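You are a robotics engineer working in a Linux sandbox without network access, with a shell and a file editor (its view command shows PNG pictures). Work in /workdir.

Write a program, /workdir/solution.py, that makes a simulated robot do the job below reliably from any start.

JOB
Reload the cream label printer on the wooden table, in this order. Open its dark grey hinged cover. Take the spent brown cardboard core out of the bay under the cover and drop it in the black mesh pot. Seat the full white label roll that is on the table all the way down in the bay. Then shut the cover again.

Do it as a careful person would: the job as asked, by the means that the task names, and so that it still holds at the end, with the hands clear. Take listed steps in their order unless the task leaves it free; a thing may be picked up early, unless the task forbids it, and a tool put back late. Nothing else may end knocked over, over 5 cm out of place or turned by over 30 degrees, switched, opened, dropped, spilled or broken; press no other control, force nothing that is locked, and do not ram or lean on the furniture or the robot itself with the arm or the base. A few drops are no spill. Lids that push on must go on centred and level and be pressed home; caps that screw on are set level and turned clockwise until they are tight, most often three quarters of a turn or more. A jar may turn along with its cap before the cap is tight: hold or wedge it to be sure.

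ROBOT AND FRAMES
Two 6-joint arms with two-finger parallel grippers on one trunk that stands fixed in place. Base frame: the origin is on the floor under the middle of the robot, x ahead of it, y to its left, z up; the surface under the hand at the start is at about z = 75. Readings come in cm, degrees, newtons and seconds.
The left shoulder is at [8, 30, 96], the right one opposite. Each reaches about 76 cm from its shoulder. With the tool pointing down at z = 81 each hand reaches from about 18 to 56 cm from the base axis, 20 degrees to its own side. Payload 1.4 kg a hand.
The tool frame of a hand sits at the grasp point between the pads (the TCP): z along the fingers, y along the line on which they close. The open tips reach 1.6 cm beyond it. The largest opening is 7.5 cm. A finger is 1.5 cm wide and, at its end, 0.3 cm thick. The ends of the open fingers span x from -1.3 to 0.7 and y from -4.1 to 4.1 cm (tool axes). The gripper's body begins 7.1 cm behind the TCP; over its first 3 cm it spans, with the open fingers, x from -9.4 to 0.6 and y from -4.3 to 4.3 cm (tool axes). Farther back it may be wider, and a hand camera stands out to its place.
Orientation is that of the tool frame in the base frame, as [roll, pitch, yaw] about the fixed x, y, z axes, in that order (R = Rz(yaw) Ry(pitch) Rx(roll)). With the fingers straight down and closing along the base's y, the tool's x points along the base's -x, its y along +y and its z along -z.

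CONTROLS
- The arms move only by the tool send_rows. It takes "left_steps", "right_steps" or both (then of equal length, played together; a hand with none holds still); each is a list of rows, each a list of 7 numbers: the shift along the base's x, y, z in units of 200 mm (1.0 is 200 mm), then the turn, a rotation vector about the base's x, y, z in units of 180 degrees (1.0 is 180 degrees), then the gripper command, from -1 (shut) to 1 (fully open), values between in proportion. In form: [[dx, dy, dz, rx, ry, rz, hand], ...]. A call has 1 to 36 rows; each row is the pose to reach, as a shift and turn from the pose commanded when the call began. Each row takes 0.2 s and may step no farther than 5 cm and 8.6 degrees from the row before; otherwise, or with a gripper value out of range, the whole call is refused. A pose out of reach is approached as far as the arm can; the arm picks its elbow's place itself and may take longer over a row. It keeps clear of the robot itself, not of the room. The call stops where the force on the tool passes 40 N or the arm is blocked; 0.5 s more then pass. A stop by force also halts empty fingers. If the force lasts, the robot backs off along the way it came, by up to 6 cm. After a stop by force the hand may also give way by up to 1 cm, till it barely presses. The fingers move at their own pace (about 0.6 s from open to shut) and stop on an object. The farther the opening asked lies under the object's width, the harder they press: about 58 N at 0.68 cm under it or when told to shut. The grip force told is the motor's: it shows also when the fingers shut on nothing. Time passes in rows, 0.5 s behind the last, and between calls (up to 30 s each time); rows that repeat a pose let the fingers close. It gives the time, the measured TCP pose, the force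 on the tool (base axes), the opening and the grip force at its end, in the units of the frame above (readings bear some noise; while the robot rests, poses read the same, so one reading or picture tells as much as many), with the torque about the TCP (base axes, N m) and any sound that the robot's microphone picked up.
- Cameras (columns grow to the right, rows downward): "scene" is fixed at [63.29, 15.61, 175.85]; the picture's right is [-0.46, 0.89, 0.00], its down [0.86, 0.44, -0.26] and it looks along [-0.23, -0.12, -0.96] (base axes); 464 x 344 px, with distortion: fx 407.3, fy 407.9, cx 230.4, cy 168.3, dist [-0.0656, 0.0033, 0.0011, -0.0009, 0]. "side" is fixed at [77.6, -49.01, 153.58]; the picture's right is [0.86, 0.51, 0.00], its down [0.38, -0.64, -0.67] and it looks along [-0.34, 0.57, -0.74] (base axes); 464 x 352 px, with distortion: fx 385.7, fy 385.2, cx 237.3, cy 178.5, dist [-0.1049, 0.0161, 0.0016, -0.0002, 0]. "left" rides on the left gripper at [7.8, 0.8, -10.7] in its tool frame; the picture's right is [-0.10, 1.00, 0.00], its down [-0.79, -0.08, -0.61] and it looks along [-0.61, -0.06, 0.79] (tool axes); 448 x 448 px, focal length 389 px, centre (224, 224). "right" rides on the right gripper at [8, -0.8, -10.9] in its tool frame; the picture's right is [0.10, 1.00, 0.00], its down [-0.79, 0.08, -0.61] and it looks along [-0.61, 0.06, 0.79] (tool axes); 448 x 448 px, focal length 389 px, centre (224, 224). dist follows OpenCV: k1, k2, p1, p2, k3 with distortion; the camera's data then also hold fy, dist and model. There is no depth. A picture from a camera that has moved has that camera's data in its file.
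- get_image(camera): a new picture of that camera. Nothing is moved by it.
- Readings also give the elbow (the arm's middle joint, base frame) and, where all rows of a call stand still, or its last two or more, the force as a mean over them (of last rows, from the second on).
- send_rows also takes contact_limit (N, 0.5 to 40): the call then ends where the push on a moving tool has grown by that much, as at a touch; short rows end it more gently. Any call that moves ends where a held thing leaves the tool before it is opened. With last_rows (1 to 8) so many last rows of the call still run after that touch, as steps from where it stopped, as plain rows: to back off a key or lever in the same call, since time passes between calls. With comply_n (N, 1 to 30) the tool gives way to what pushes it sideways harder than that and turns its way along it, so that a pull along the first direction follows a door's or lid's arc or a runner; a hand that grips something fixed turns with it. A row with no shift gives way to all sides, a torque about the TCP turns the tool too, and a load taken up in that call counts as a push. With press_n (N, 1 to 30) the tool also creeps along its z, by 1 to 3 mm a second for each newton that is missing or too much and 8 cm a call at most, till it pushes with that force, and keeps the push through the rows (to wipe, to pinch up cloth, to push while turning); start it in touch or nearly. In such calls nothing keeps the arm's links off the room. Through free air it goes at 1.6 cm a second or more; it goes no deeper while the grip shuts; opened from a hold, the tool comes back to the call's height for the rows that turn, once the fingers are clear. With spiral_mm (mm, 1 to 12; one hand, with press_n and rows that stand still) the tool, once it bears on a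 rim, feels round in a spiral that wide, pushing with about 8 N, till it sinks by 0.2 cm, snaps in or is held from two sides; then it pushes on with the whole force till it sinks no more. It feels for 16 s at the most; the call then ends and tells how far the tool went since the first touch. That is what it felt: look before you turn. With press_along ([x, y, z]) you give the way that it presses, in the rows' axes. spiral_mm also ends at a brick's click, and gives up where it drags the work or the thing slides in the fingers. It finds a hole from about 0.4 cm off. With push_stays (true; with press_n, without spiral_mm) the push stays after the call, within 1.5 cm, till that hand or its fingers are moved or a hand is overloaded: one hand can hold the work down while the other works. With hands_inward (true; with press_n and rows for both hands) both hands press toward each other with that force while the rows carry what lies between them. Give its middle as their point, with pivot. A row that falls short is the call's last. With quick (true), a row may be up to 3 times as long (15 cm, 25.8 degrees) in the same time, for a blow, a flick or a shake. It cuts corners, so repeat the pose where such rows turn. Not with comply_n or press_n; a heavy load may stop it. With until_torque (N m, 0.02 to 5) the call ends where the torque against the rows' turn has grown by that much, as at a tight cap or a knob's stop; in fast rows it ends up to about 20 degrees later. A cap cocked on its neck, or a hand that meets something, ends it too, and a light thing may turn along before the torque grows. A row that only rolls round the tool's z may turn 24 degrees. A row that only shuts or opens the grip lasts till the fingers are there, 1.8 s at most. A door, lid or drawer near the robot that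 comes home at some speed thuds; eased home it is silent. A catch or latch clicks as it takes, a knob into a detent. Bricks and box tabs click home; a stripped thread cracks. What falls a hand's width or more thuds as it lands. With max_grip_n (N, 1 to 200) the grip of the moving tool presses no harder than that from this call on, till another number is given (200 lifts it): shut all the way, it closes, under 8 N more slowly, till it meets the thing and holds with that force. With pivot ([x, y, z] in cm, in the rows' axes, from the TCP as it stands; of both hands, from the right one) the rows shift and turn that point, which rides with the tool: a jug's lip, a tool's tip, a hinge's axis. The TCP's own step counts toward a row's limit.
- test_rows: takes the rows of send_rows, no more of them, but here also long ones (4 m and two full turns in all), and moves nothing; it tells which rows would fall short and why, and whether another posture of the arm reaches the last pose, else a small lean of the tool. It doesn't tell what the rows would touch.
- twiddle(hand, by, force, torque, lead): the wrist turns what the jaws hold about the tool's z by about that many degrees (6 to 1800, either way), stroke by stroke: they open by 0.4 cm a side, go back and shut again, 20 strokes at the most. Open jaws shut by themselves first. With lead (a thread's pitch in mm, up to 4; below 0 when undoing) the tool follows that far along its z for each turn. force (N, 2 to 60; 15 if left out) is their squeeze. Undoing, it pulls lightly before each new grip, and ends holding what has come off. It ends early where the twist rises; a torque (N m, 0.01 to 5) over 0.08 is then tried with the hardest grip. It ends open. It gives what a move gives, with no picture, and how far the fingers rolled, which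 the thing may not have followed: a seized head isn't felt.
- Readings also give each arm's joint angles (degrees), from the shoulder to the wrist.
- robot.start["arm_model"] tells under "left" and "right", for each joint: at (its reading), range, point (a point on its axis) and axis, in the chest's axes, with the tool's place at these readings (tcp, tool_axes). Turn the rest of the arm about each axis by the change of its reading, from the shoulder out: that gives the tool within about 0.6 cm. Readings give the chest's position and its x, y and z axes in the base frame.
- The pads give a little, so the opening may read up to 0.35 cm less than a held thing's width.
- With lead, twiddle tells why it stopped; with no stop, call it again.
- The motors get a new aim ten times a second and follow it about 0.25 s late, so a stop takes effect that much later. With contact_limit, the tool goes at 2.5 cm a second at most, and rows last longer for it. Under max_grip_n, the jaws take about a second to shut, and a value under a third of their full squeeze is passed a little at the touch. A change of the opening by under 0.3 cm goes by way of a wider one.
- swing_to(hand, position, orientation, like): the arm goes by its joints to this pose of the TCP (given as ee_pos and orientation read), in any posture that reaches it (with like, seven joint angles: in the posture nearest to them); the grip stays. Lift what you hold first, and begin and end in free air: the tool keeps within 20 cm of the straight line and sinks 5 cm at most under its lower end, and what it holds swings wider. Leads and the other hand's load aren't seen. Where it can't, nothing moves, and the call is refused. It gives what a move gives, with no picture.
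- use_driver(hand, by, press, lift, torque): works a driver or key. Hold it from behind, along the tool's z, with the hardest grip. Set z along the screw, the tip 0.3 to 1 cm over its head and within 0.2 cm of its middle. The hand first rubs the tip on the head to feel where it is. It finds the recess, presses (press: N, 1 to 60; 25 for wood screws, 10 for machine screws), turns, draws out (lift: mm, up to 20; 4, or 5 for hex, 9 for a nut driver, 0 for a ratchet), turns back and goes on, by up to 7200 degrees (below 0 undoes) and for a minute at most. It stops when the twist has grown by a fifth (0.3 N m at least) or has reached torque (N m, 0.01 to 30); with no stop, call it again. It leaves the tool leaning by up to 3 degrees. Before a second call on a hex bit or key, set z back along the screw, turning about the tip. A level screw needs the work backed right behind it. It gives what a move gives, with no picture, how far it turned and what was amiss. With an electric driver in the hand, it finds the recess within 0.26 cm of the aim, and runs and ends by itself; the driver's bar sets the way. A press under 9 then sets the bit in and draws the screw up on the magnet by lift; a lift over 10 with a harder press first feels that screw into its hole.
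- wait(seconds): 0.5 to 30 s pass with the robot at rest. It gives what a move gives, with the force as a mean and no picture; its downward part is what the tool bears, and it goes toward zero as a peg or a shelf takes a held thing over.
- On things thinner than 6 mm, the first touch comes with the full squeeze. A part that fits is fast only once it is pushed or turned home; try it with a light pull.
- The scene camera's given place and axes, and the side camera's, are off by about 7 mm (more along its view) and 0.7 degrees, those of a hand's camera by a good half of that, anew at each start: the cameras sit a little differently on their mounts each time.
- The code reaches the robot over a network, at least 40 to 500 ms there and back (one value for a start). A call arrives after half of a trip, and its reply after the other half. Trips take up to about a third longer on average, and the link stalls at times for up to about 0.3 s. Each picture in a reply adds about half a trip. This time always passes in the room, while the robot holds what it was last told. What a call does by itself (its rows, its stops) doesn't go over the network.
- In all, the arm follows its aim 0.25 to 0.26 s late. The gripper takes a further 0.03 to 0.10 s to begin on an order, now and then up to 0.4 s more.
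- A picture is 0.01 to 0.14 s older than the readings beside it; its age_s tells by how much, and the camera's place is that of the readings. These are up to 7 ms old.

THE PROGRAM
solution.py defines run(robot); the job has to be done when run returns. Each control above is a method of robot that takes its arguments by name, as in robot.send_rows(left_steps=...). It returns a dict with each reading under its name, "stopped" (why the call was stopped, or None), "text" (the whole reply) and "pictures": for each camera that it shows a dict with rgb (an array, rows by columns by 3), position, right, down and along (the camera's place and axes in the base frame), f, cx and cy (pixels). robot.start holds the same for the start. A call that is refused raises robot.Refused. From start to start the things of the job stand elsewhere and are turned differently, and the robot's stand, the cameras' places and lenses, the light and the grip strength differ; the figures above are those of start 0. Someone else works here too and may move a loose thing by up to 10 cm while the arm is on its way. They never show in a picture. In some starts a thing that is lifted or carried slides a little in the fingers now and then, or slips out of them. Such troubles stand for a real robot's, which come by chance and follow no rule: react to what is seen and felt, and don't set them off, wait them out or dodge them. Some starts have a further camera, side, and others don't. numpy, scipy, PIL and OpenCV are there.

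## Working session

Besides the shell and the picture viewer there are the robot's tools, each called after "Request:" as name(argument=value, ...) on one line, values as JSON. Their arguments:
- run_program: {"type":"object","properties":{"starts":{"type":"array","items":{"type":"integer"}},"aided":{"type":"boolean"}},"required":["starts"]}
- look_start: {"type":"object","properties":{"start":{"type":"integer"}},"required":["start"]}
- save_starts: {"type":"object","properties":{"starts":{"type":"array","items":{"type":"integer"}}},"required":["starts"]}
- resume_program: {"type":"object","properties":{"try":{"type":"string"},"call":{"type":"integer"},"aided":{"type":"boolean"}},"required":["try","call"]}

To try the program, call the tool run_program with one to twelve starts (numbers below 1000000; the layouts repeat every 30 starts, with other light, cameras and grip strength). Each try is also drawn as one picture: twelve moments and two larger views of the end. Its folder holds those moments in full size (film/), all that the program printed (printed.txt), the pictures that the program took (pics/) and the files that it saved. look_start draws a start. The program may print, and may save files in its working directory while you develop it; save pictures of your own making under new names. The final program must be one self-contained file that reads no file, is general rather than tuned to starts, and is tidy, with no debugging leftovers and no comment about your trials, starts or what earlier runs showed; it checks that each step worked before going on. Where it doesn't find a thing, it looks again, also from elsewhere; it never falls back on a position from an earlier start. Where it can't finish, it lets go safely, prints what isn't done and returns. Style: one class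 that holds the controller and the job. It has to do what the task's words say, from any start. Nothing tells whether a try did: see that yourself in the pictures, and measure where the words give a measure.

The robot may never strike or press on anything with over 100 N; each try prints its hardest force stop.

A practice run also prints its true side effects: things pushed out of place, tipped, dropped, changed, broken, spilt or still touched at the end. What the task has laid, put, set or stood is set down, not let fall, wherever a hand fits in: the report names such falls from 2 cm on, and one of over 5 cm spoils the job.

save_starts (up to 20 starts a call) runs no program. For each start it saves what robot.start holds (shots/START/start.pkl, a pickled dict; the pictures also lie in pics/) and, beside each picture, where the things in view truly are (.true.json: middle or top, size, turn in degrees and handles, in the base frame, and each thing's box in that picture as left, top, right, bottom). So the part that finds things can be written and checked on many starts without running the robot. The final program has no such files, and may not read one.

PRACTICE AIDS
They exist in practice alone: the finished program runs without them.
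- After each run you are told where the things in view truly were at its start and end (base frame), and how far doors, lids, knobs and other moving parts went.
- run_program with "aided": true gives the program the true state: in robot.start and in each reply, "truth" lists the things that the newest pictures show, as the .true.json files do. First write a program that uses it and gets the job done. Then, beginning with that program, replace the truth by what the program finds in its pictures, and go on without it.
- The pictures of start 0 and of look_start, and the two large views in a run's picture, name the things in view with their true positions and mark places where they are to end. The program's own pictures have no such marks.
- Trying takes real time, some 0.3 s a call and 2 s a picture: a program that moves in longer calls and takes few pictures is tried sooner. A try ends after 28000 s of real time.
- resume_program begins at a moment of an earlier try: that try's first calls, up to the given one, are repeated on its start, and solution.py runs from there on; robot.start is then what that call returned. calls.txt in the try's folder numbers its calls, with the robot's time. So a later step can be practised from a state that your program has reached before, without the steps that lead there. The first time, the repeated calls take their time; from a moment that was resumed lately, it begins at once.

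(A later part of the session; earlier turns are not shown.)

```bash
cd /workdir/dev; ls; cat build.sh; wc -l p*.py dbg.py; cat p1_geom.py p2_vision.py
```

```text
D2.pkl
__pycache__
base.py
build.sh
dbg.py
joint.py
kin.py
lib.py
m.png
mont.py
p1_geom.py
p2_vision.py
p3_things.py
p4_hand.py
p5_job.py
scenes0.png
scenes1.png
scenes2.png
summ.py
t1.py
t2.py
t3.pkl
t3.py
t4.py
t5.py
t6.py
t7.py
vis.py
#!/bin/bash
cd /workdir/dev; cat p1_geom.py p2_vision.py p3_things.py p4_hand.py p5_job.py > ../solution.py
for f in "$@"; do cat $f >> ../solution.py; done
python3 -c "import ast;ast.parse(open('/workdir/solution.py').read())"
   40 p1_geom.py
  231 p2_vision.py
  110 p3_things.py
   99 p4_hand.py
  528 p5_job.py
   53 dbg.py
 1061 total
"""Reloads the label printer: cover open, core into the pot, new roll in, cover shut.

Lengths are in cm and angles in degrees unless a name says otherwise. Things are found by
fitting simple solids to the edges in a picture. In a hand camera the same fit also tells
how far the hand is truly turned from its reading, and that is allowed for in every move.
"""
from collections import namedtuple

import cv2
import numpy as np
from scipy.spatial.transform import Rotation

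# ---------------------------------------------------------------- geometry

UP = np.array([0.0, 0.0, 1.0])
EYE = np.eye(3)


def vec(*values):
    return np.array(values, float)


def unit(v):
    return v / np.maximum(np.linalg.norm(v, axis=-1, keepdims=True), 1e-9)


def turn(rotvec):
    """Rotation matrix of a rotation vector in degrees."""
    return cv2.Rodrigues(np.radians(np.asarray(rotvec, float)))[0]


def turn_of(matrix):
    """Rotation vector in degrees of a rotation matrix."""
    return Rotation.from_matrix(matrix).as_rotvec(degrees=True)


def tool_axes(heading, lean):
    """Fingers down, closing level, their tips leaning out along the heading."""
    return turn([0, 0, heading]) @ turn([0, -lean, 0]) @ np.diag([-1.0, 1.0, -1.0])


# ---------------------------------------------------------------- edge fitting

# A box, or a cylinder about its z, with half sizes. Only solids that are `traced` give edges.
Solid = namedtuple('Solid', 'round axes centre half bevel colour traced')
View = namedtuple('View', 'rgb position axes lens mask')
Edges = namedtuple('Edges', 'owner local normal contrast')

COLOURS = {'wood': (135, 95, 25), 'cream': (150, 155, 170), 'grey': (45, 58, 75),
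           'black': (25, 25, 30), 'green': (15, 105, 80), 'white': (160, 165, 185),
           'pale': (135, 145, 125), 'brown': (85, 68, 55), 'card': (110, 88, 70),
           'hollow': (50, 38, 30), 'wall': (105, 120, 145)}


def box(frame, low, high, colour, bevel=0.0, traced=True):
    axes, origin = frame
    low, high = np.array(low, float), np.array(high, float)
    return Solid(False, axes, origin + axes @ (low + high) / 2, (high - low) / 2, bevel, colour, traced)


def cylinder(frame, radius, low, high, colour, traced=True):
    axes, origin = frame
    return Solid(True, axes, origin + axes[:, 2] * (low + high) / 2,
                 vec(radius, radius, (high - low) / 2), 0.0, colour, traced)


def make_view(picture):
    lens = (picture['f'], picture.get('fy', picture['f']), picture['cx'], picture['cy'],
            picture.get('dist', np.zeros(5)))
    axes = np.array([picture['right'], picture['down'], picture['along']], float)
    rgb = cv2.GaussianBlur(picture['rgb'].astype(np.float32), (0, 0), 0.7)
    return View(rgb, np.array(picture['position'], float), Rotation.from_matrix(axes).as_matrix(),
                lens, np.ones(rgb.shape[:2], np.float32))


def project(view, points):
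    fx, fy, cx, cy, (k1, k2, p1, p2, k3) = view.lens
    seen = (points - view.position) @ view.axes.T
    x, y = np.moveaxis(np.clip(seen[..., :2] / np.maximum(seen[..., 2:], 0.1), -1.2, 1.2), -1, 0)
    r = x * x + y * y
    gain = 1 + r * (k1 + r * (k2 + r * k3))
    return np.stack([fx * (x * gain + 2 * p1 * x * y + p2 * (r + 2 * x * x)) + cx,
                     fy * (y * gain + p1 * (r + 2 * y * y) + 2 * p2 * x * y) + cy], -1)


def sample(image, pixels):
    """Image values at pixel positions of any shape; zero outside the image."""
    flat = pixels.reshape(-1, 2).astype(np.float32)
    grid = np.concatenate([flat, np.zeros((-len(flat) % 256 + 256, 2), np.float32)]).reshape(-1, 256, 2)
    values = cv2.remap(image, grid, None, cv2.INTER_LINEAR)
    return values.reshape(-1, *image.shape[2:])[:len(flat)].reshape(pixels.shape[:-1] + image.shape[2:])


def ray_depths(solid, origin, rays):
    """How far each ray goes until it meets the solid; infinite where it misses."""
    start = solid.axes.T @ (origin - solid.centre)
    rays = rays @ solid.axes + 1e-9
    half = solid.half - 0.3 * solid.bevel
    a, b = (-half - start) / rays, (half - start) / rays
    enter, leave = np.minimum(a, b).max(1), np.maximum(a, b).min(1)
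    if solid.round:
        square = (rays[:, :2] ** 2).sum(1)
        middle = -(rays[:, :2] @ start[:2]) / square
        spread = middle ** 2 - (start[:2] @ start[:2] - half[0] ** 2) / square
        root = np.sqrt(np.maximum(spread, 0))
        enter = np.maximum(enter, middle - root)
        leave = np.where(spread > 0, np.minimum(leave, middle + root), -np.inf)
    return np.where((enter < leave) & (enter > 0), enter, np.inf)


def outline(solid, eye, spacing):
    """Points on the solid's outline as seen from the eye, and their outward directions (own axes)."""
    eye = solid.axes.T @ (eye - solid.centre)
    points, tangents, outward = [], [], []

    def along(half):
        count = max(2, int(2 * half / spacing))
        return (np.arange(count) + 0.5) / count * 2 * half - half

    if solid.round:
        radius, _, height = solid.half
        angles = along(np.pi * radius) / radius
        ring = np.stack([np.cos(angles), np.sin(angles), 0 * angles], 1)
        for end in (-1, 1):
            rim = ring[(ring @ eye > radius) != (end * eye[2] > height)]
            points.append(rim * radius + end * height * UP)
            tangents.append(np.cross(UP, rim))
            outward.append(rim + end * UP)
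        if height > spacing and np.hypot(*eye[:2]) > radius:
            for side in (-1, 1):
                angle = np.arctan2(eye[1], eye[0]) + side * np.arccos(radius / np.hypot(*eye[:2]))
                out = vec(np.cos(angle), np.sin(angle), 0)
                points.append(out * radius + along(height)[:, None] * UP)
                tangents.append(0 * points[-1] + UP)
                outward.append(0 * points[-1] + out)
    else:
        inner = solid.half - solid.bevel
        for k, i, j in ((0, 1, 2), (1, 2, 0), (2, 0, 1)):
            for si, sj in ((1, 1), (1, -1), (-1, 1), (-1, -1)):
                if (si * eye[i] > solid.half[i]) != (sj * eye[j] > solid.half[j]) and inner[k] > spacing / 3:
                    out = si * EYE[i] + sj * EYE[j]
                    points.append(out * inner + along(inner[k])[:, None] * EYE[k])
                    tangents.append(0 * points[-1] + EYE[k])
                    outward.append(0 * points[-1] + out)
    points, tangents, outward = (np.concatenate(part + [np.zeros((0, 3))]) for part in (points, tangents, outward))
    normal = unit(np.cross(points - eye, tangents))
    normal *= np.sign((normal * outward).sum(1))[:, None]
    return points + solid.bevel * normal, normal


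def place(solids, owner, local):
    axes = np.array([s.axes for s in solids])[owner]
    return np.einsum('nij,nj->ni', axes, local) + np.array([s.centre for s in solids])[owner]


def find_edges(view, solids):
    """The outline points that the view should show, each with the change of colour across it."""
    pixel = np.array([np.linalg.norm(s.centre - view.position) / view.lens[0] for s in solids])
    parts = [(k, *outline(s, view.position, max(0.3, 3 * pixel[k]))) for k, s in enumerate(solids) if s.traced]
    owner = np.concatenate([np.full(len(points), k) for k, points, _ in parts])
    local, normal = (np.concatenate([part[i] for part in parts]) for i in (1, 2))
    step = normal * (0.1 + pixel[owner])[:, None]
    inside, outside = (place(solids, owner, local + sign * step) for sign in (-1, 1))
    rays = unit(np.concatenate([inside, outside]) - view.position)
    on_table = (rays[:, 2] < 0) & (view.position[0] + rays[:, 0] * (TABLE - view.position[2]) / rays[:, 2] < TABLE_END)
    depths = np.array([ray_depths(s, view.position, rays) for s in solids]
                      + [np.where(on_table, 1e3, np.inf), np.full(len(rays), 2e3)])
    near, far = np.split(depths.argmin(0), 2)
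    shades = np.log(np.array([COLOURS[s.colour] for s in solids] + [COLOURS['wood'], COLOURS['wall']]) + 15.0)
    contrast = shades[far] - shades[near]
    a, b = project(view, inside), project(view, outside)
    keep = ((near == owner) & (np.linalg.norm(contrast, axis=1) > 0.25) & (sample(view.mask, a) > 0.99)
            & (sample(view.mask, b) > 0.99)
            & (np.split(depths.min(0), 2)[1] > np.linalg.norm(outside - view.position, axis=1) - 0.6))
    return Edges(owner[keep], local[keep], unit(b - a)[keep], unit(contrast[keep]))


def edge_profiles(view, edges, pixels, reach):
    """How much like its edge the picture looks at each pixel step across each outline point."""
    offsets = np.arange(-reach - 3, reach + 4)
    spots = pixels[:, None] + offsets[None, :, None] * edges.normal[:, None]
    colour, known = sample(view.rgb, spots), sample(view.mask, spots) > 0.99
    change = (colour[:, 4:-2] - colour[:, 2:-4]) / ((colour[:, 6:] + colour[:, :-6]) / 2 + 15)
    match = np.einsum('nsc,nc->ns', change, edges.contrast)
    match *= np.clip(match / (np.linalg.norm(change, axis=2) + 1e-6), 0, 1) ** 2
    return offsets[3:-3], np.maximum(match, 0) * known[:, 6:] * known[:, :-6]


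def edge_support(view, solids):
    """For each outline point, its solid and how well the picture bears it out, from 0 to 1."""
    edges = find_edges(view, solids)
    if not len(edges.owner):
        return edges.owner, np.zeros(0)
    _, match = edge_profiles(view, edges, project(view, place(solids, edges.owner, edges.local)), 5)
    best = match[:, 4:7].max(1)
    return edges.owner, np.clip(best / 0.15, 0, 1) * (best / (match.max(1) + 1e-6)) ** 2


def refine(scene, x, prior, spread, widths):
    """Moves the parameters x of scene(x) -> (view, solids) until the outlines lie on the edges."""
    x = np.array(x, float)
    for width in widths:
        view, solids = scene(x)
        edges = find_edges(view, solids)
        if len(edges.owner) < 8:
            break
        pixels = project(view, place(solids, edges.owner, edges.local))
        slopes = []
        for nudge in np.eye(len(x)) * 0.02:
            other, moved = scene(x + nudge)
            slopes.append(((project(other, place(moved, edges.owner, edges.local)) - pixels) * edges.normal).sum(1) / 0.02)
        slopes = np.array(slopes).T
        offsets, match = edge_profiles(view, edges, pixels, int(3 * width) + 2)
        match = match ** 3 / (match ** 2 + 0.2 ** 2) * match / (match.max(1, keepdims=True) + 0.05)
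        step = np.zeros(len(x))
        for _ in range(6):
            pull = match * np.exp(-0.5 * ((offsets - (slopes @ step)[:, None]) / width) ** 2)
            total = pull.sum(1) + 1e-9
            weight = total / (total + 0.1) / (4 + width ** 2)
            step = np.linalg.solve(slopes.T @ (slopes * weight[:, None]) + np.diag(spread ** -2.0),
                                   slopes.T @ (weight * (pull @ offsets) / total) + (prior - x) / spread ** 2)
        x += step
    return x


def blurred_match(view, shade, edges, pixels, gap):
    """How well a blurred log picture bears out the edges at those pixels, and where it can tell."""
    across = edges.normal * gap
    known = sample(view.mask, pixels + 2 * across) * sample(view.mask, pixels - 2 * across) > 0.99
    change = sample(shade, pixels + across) - sample(shade, pixels - across)
    match = (change * edges.contrast).sum(-1)
    return np.tanh(match / 0.4) * np.abs(match) / (np.linalg.norm(change, axis=-1) + 1e-6) * known, known


def best_guesses(scene, prior, spread, count):
    """Parameters drawn round the prior whose outlines lie best on the picture's blurred edges."""
    view, solids = scene(prior)
    edges = find_edges(view, solids)
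    if len(edges.owner) < 8:
        return []
    edges = Edges(*(part[::1 + len(edges.owner) // 120] for part in edges))
    pixels = project(view, place(solids, edges.owner, edges.local))
    slopes = []
    for nudge in np.diag(spread) * 0.1:
        other, moved = scene(prior + nudge)
        slopes.append((project(other, place(moved, edges.owner, edges.local)) - pixels) * 10)
    draws = np.random.default_rng(0).normal(size=(4000, len(prior)))
    shifts = np.einsum('dk,knc->dnc', draws, np.array(slopes))
    blur = np.clip(shifts.std() / 8, 1.5, 6)
    shade = cv2.GaussianBlur(np.log(view.rgb + 15), (0, 0), blur)
    score = blurred_match(view, shade, edges, pixels + shifts, blur)[0].mean(1) - 0.01 * (draws ** 2).sum(1)
    guesses = []
    for _ in range(count):
        k = score.argmax()
        guesses.append(prior + draws[k] * spread)
        score[np.abs(shifts.mean(1) - shifts[k].mean(0)).max(1) < 2 * blur] = -np.inf
    return guesses


def fit(scene, prior, spread):
    """The best fitting parameters near the prior, and the share of the outline that is seen there."""
    prior, spread = np.array(prior, float), np.array(spread, float)
    results = []
    for guess in [prior] + best_guesses(scene, prior, spread, 3):
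        x = refine(scene, guess, prior, spread, (8, 5, 3, 2))
        support = edge_support(*scene(x))[1]
        results.append((support.sum() / (len(support) + 20) - 0.005 * (((x - prior) / spread) ** 2).sum(), x))
    x = refine(scene, max(results, key=lambda result: result[0])[1], prior, spread, (2, 1.5, 1.5))
    support = edge_support(*scene(x))[1]
    return x, support.sum() / max(len(support), 25)
```

```bash
cd /workdir/dev; cat p3_things.py p4_hand.py
```

```text
# ---------------------------------------------------------------- the things

TABLE, TABLE_END = 75.0, 92.0
# The printer's frame lies on the table under the middle of the bay, x towards the hinge.
RIM, BAY_FLOOR, BAY_HALF = 10.5, 2.0, vec(5.2, 4.8)
HINGE = vec(6.5, 0, 10.9)
TAB, TAB_WIDTH = vec(-12.1, 0, 1.15), 4.4       # in the cover's frame, from the hinge
COVER_STOP = 105.0
# The frame of a roll, core or pot lies in the middle of its upper end, z along its axis.
RADIUS = {'roll': 3.55, 'core': 1.47, 'pot': 4.0}
LENGTH = {'roll': 8.0, 'core': 8.0, 'pot': 9.8}


def cover_frame(frame, angle):
    axes, origin = frame
    return axes @ turn([0, angle, 0]), origin + axes @ HINGE


def printer_solids(frame, angle):
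    """The printer with its cover, the first two solids, open by that angle."""
    cover, (x, y) = cover_frame(frame, angle), BAY_HALF
    return [box(cover, (-12.68, -7, -0.3), (0, 7, 0.3), 'grey', 0.18),
            box(cover, (-12.5, -2.2, 0.2), (-11.7, 2.2, 1.9), 'grey', 0.18),
            box(frame, (-13.2, -7.5, 2.1), (-x, 7.5, RIM), 'cream', 0.26),
            box(frame, (-x - 0.5, y, 2.1), (6.67, 7.5, RIM), 'cream', 0.26),
            box(frame, (-x - 0.5, -7.5, 2.1), (6.67, -y, RIM), 'cream', 0.26),
            box(frame, (x, -y - 0.5, 2.1), (6.67, y + 0.5, RIM), 'cream', 0.26),
            box(frame, (-x, -y, 0), (x, y, BAY_FLOOR), 'black'),
            box(frame, (-13.1, -7.4, 0), (6.6, 7.4, 1.9), 'grey', traced=False),
            box(frame, (-22.6, -4.5, 0), (-13.2, 4.5, 4.25), 'grey', 0.2),
            box(frame, (-10.77, 3.0, 10.3), (-8.83, 5.4, 10.95), 'green', 0.2),
            box(frame, (-10.6, -5.6, 10.3), (-9.0, -3.1, 11.02), 'black', 0.2),
            box(frame, (-10.2, -0.37, 10.45), (-9.8, 0.37, 10.52), 'black')]


def thing_solids(name, frame):
    radius, length = RADIUS[name], LENGTH[name]
    if name == 'roll':
        return [cylinder(frame, radius, 0.2 - length, -0.2, 'white'),
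                cylinder(frame, radius, -0.2, 0, 'pale'),
                cylinder(frame, 1.47, -0.02, 0.02, 'brown')]
    if name == 'core':
        return [cylinder(frame, radius, -length, 0, 'card'), cylinder(frame, 1.2, -0.02, 0.02, 'hollow')]
    return [cylinder(frame, radius, -length, 0, 'black')]


def untraced(solids):
    return [solid._replace(traced=False) for solid in solids]


def search(view, solids_at, low, high, count=4):
    """The places (x, y) in an area where the outline of solids_at(x, y) lies best on edges."""
    side, scores, places = 8.0, [], []
    steps = np.arange(-side / 2, side / 2, 0.4)
    shifts = np.stack([*np.meshgrid(steps, steps), np.zeros((len(steps),) * 2)], -1).reshape(-1, 3)
    shades = {}
    for x in np.arange(low[0] + side / 2, high[0] + side / 2, side):
        for y in np.arange(low[1] + side / 2, high[1] + side / 2, side):
            solids = solids_at(x, y)
            edges = find_edges(view._replace(mask=np.ones_like(view.mask)), solids)
            if len(edges.owner) < 15:
                continue
            edges = Edges(*(part[::1 + len(edges.owner) // 90] for part in edges))
            blur = max(1, round(0.25 * view.lens[0] / np.linalg.norm(solids[0].centre - view.position)))
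            if blur not in shades:
                shades[blur] = cv2.GaussianBlur(np.log(view.rgb + 15), (0, 0), blur)
            pixels = project(view, place(solids, edges.owner, edges.local) + shifts[:, None])
            match, known = blurred_match(view, shades[blur], edges, pixels, 1.3 * blur)
            scores.append(match.sum(1) / (0.5 * known.sum(1) + 0.5 * len(edges.owner) + 10))
            places.append(shifts[:, :2] + (x, y))
    if not scores:
        return []
    scores, places, found = np.concatenate(scores), np.concatenate(places), []
    while len(found) < count and scores.max() > 0.1:
        found.append((scores.max(), places[scores.argmax()]))
        scores[np.linalg.norm(places - found[-1][1], axis=1) < 2.5] = 0
    return found


def colour_map(view, height, low, high):
    """The picture laid onto a level plane, two cells to the cm, and the place of each cell."""
    x, y = np.meshgrid(np.arange(low[0], high[0], 0.5), np.arange(low[1], high[1], 0.5), indexing='ij')
    places = np.stack([x, y, 0 * x + height], -1)
    return sample(view.rgb, project(view, places)), places


def find_printer(view, low, high):
    """The printer's frame as one fixed camera sees it, or None. The green button gives the clue."""
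    colours, places = colour_map(view, TABLE + 11, low, high)
    red, green, blue = np.moveaxis(colours, -1, 0)
    greenness = cv2.blur(np.minimum(green - red, 3 * (green - 0.9 * blue)) / (green + 30), (3, 3))
    shade = cv2.GaussianBlur(np.log(view.rgb + 15), (0, 0), 3)
    for _ in range(3):
        button = places.reshape(-1, 3)[greenness.argmax()] - 11 * UP
        greenness[np.linalg.norm(places[..., :2] - button[:2], axis=-1) < 4] = -1
        guesses = []
        for yaw in range(-180, 180, 6):
            axes = turn([0, 0, yaw])
            origin = button - axes @ vec(-9.8, 4.2, 0)
            solids = printer_solids((axes, origin), 0)
            edges = find_edges(view, solids)
            match, _ = blurred_match(view, shade, edges, project(view, place(solids, edges.owner, edges.local)), 3)
            guesses.append((match.sum() / (len(match) + 30), *origin, yaw))
        x, seen = fit(lambda x: (view, printer_solids((turn([0, 0, x[3]]), x[:3]), 0)),
                      max(guesses)[1:], (1, 1, 1, 4))
        if seen > 0.6:
            return turn([0, 0, x[3]]), x[:3]
    return None


# ---------------------------------------------------------------- hand and arm

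# In tool axes: the spot between the pads that the job's moves steer.
PAD = vec(-0.1, 0, 0.7)
FULL_OPENING = 7.5
# The outline of a finger as the hand's camera sees it, y counted outward from its pad.
FINGER = np.array([(0.7, 1.48, -3.2), (0.72, 0.64, -1.22), (0.65, 0.2, 1.57), (0.56, -0.03, 1.59),
                   (-0.52, -0.02, 1.61), (-1.91, -0.02, 0), (-4.14, 0.13, -2.5)])


def finger(points, opening, side):
    return (np.array(points, float) + (0, opening / 2, 0)) * (1, side, 1)


def camera_offset(view, opening):
    """How far a hand camera (view in tool axes) sits from its stated place, and how sure that is."""
    points, ahead = [], []
    for side in (1, -1):
        corners = finger(FINGER, opening, side)
        for a, b, count in zip(corners, corners[1:], (8, 10, 2, 5, 7, 8)):
            points += list(a + (b - a) * (np.arange(count)[:, None] + 0.5) / count)
            ahead += [0.05 * side * unit(b - a)] * count
    points = np.array(points)
    tangent = unit(project(view, points + ahead) - project(view, points))
    normal = np.stack([-tangent[:, 1], tangent[:, 0]], 1)
    offset = np.zeros(3)
    for step, count, gap in ((0.1, 12, 2.5), (0.025, 6, 1.2), (0.008, 5, 0.8)):
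        steps = np.arange(-count, count + 1) * step
        trials = offset + np.stack(np.meshgrid(steps, steps, 2 * steps), -1).reshape(-1, 3) @ view.axes
        pixels = project(view, points - trials[:, None])
        red = cv2.GaussianBlur(view.rgb[..., 0], (0, 0), 0.6 * gap)
        outside, inside = sample(red, pixels + gap * normal), sample(red, pixels - gap * normal)
        offset = trials[np.sqrt(np.maximum(outside - inside, 0)).mean(1).argmax()]
    pixels = project(view, points - offset)
    outside, inside = (sample(view.rgb[..., 0], pixels + gap * normal) for gap in (2.5, -2.5))
    return offset, np.mean(outside > 1.25 * inside + 3)


def hand_mask(view, opening):
    """One where a hand camera (view in tool axes) looks past its own gripper."""
    hulls = [np.array([(x, y, z) for x in (-9.4, 0.8) for y in (-8, 8) for z in (-6.3, -9)], float)]
    base = [(0.7, 3.2, -5.2), (0.7, 3.2, -7), (-6, 0.1, -4.6), (-8, 0.1, -7)]
    for side in (1, -1):
        hulls += [finger(FINGER[1:], opening, side), finger([FINGER[1], FINGER[0], FINGER[-1], *base], opening, side)]
    mask = np.ones(view.mask.shape, np.uint8)
    for hull in hulls:
        cv2.fillConvexPoly(mask, cv2.convexHull(project(view, hull).round().astype(np.int32)), 0)
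    return cv2.erode(mask, np.ones((7, 7), np.uint8)).astype(np.float32)


def hand_hull(opening, camera):
    """Points of the hand, from the pad in tool axes, and the room that each should have."""
    corners = [(0.65, 0.2, 1.6, 0.7), (-0.5, 0.2, 1.6, 0.7), (0.7, 0.45, 0.2, 0.7), (-1.7, 0.45, 0.2, 0.7),
               (0.7, 0.65, -1.2, 0.8), (-2.9, 0.65, -1.2, 0.8), (0.7, 1.5, -3.2, 1), (-4.7, 1.2, -3.2, 1),
               (0.7, 3.3, -5, 1.3), (-6, 2.5, -5, 1.3), (-9.4, 2.8, -6.8, 1.3)]
    points = [finger([c[:3] for c in corners], opening, side) for side in (1, -1)]
    points.append([(-9.4, 5, -9), (-9.4, -5, -9), (-9.4, 0, -7), (-4.4, 0, -13), (-4.4, 0, -19),
                   camera, camera * (0.5, 1, 1)])
    return np.concatenate(points) - PAD, np.array([c[3] for c in corners] * 2 + [1.5, 1.5, 1.5, 5, 6.5, 3.4, 2])


def distances(solid, points):
    """Distance of each point from the solid, negative inside."""
    local = np.abs((points - solid.centre) @ solid.axes)
    if solid.round:
        over = np.stack([np.hypot(local[..., 0], local[..., 1]), local[..., 2]], -1) - solid.half[1:]
    else:
        over = local - solid.half
    return np.linalg.norm(np.maximum(over, 0), axis=-1) + np.minimum(over.max(-1), 0)


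Links = namedtuple('Links', 'base shoulder upper fore wrist to_wrist')


def arm_links(model, chest):
    point = np.array(model['point'], float) + chest
    roll = unit(np.array(model['axis'][6], float))
    centre = point[6] + roll * (roll @ (point[5] - point[6]))
    return Links(vec(*point[0, :2], point[1, 2]), np.linalg.norm(point[1, :2] - point[0, :2]),
                 np.linalg.norm(point[3] - point[1]), np.linalg.norm(point[4] - point[3]),
                 np.linalg.norm(centre - point[4]), np.array(model['tool_axes']) @ (centre - chest - model['tcp']))


def reach_slack(links, tcp, axes):
    """The room, about in cm, that a tool pose leaves to full stretch and to the wrist's stops."""
    centre = tcp + axes @ links.to_wrist - links.base
    out = unit(centre * (1, 1, 0))
    across = np.cross(UP, out)
    aside = axes[:, 2] @ across
    link = unit(axes[:, 2] - aside * across)
    wrist = centre - links.wrist * link - links.shoulder * out
    span = np.linalg.norm(wrist)
    fold = np.arccos(np.clip((span ** 2 + links.fore ** 2 - links.upper ** 2) / (2 * span * links.fore), -1, 1))
    bend = np.degrees(np.arctan2(wrist[2], wrist @ out) - fold - np.arctan2(link[2], link @ out))
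    roll = np.degrees(np.arccos(np.clip(np.cross(across, link) @ axes[:, 0], -1, 1)))
    return min(links.upper + links.fore - 1.2 - span, span - 16, (96 - bend) / 4, (108 - roll) / 4,
               (78 - abs(np.degrees(np.arcsin(np.clip(aside, -1, 1))))) / 4)
```

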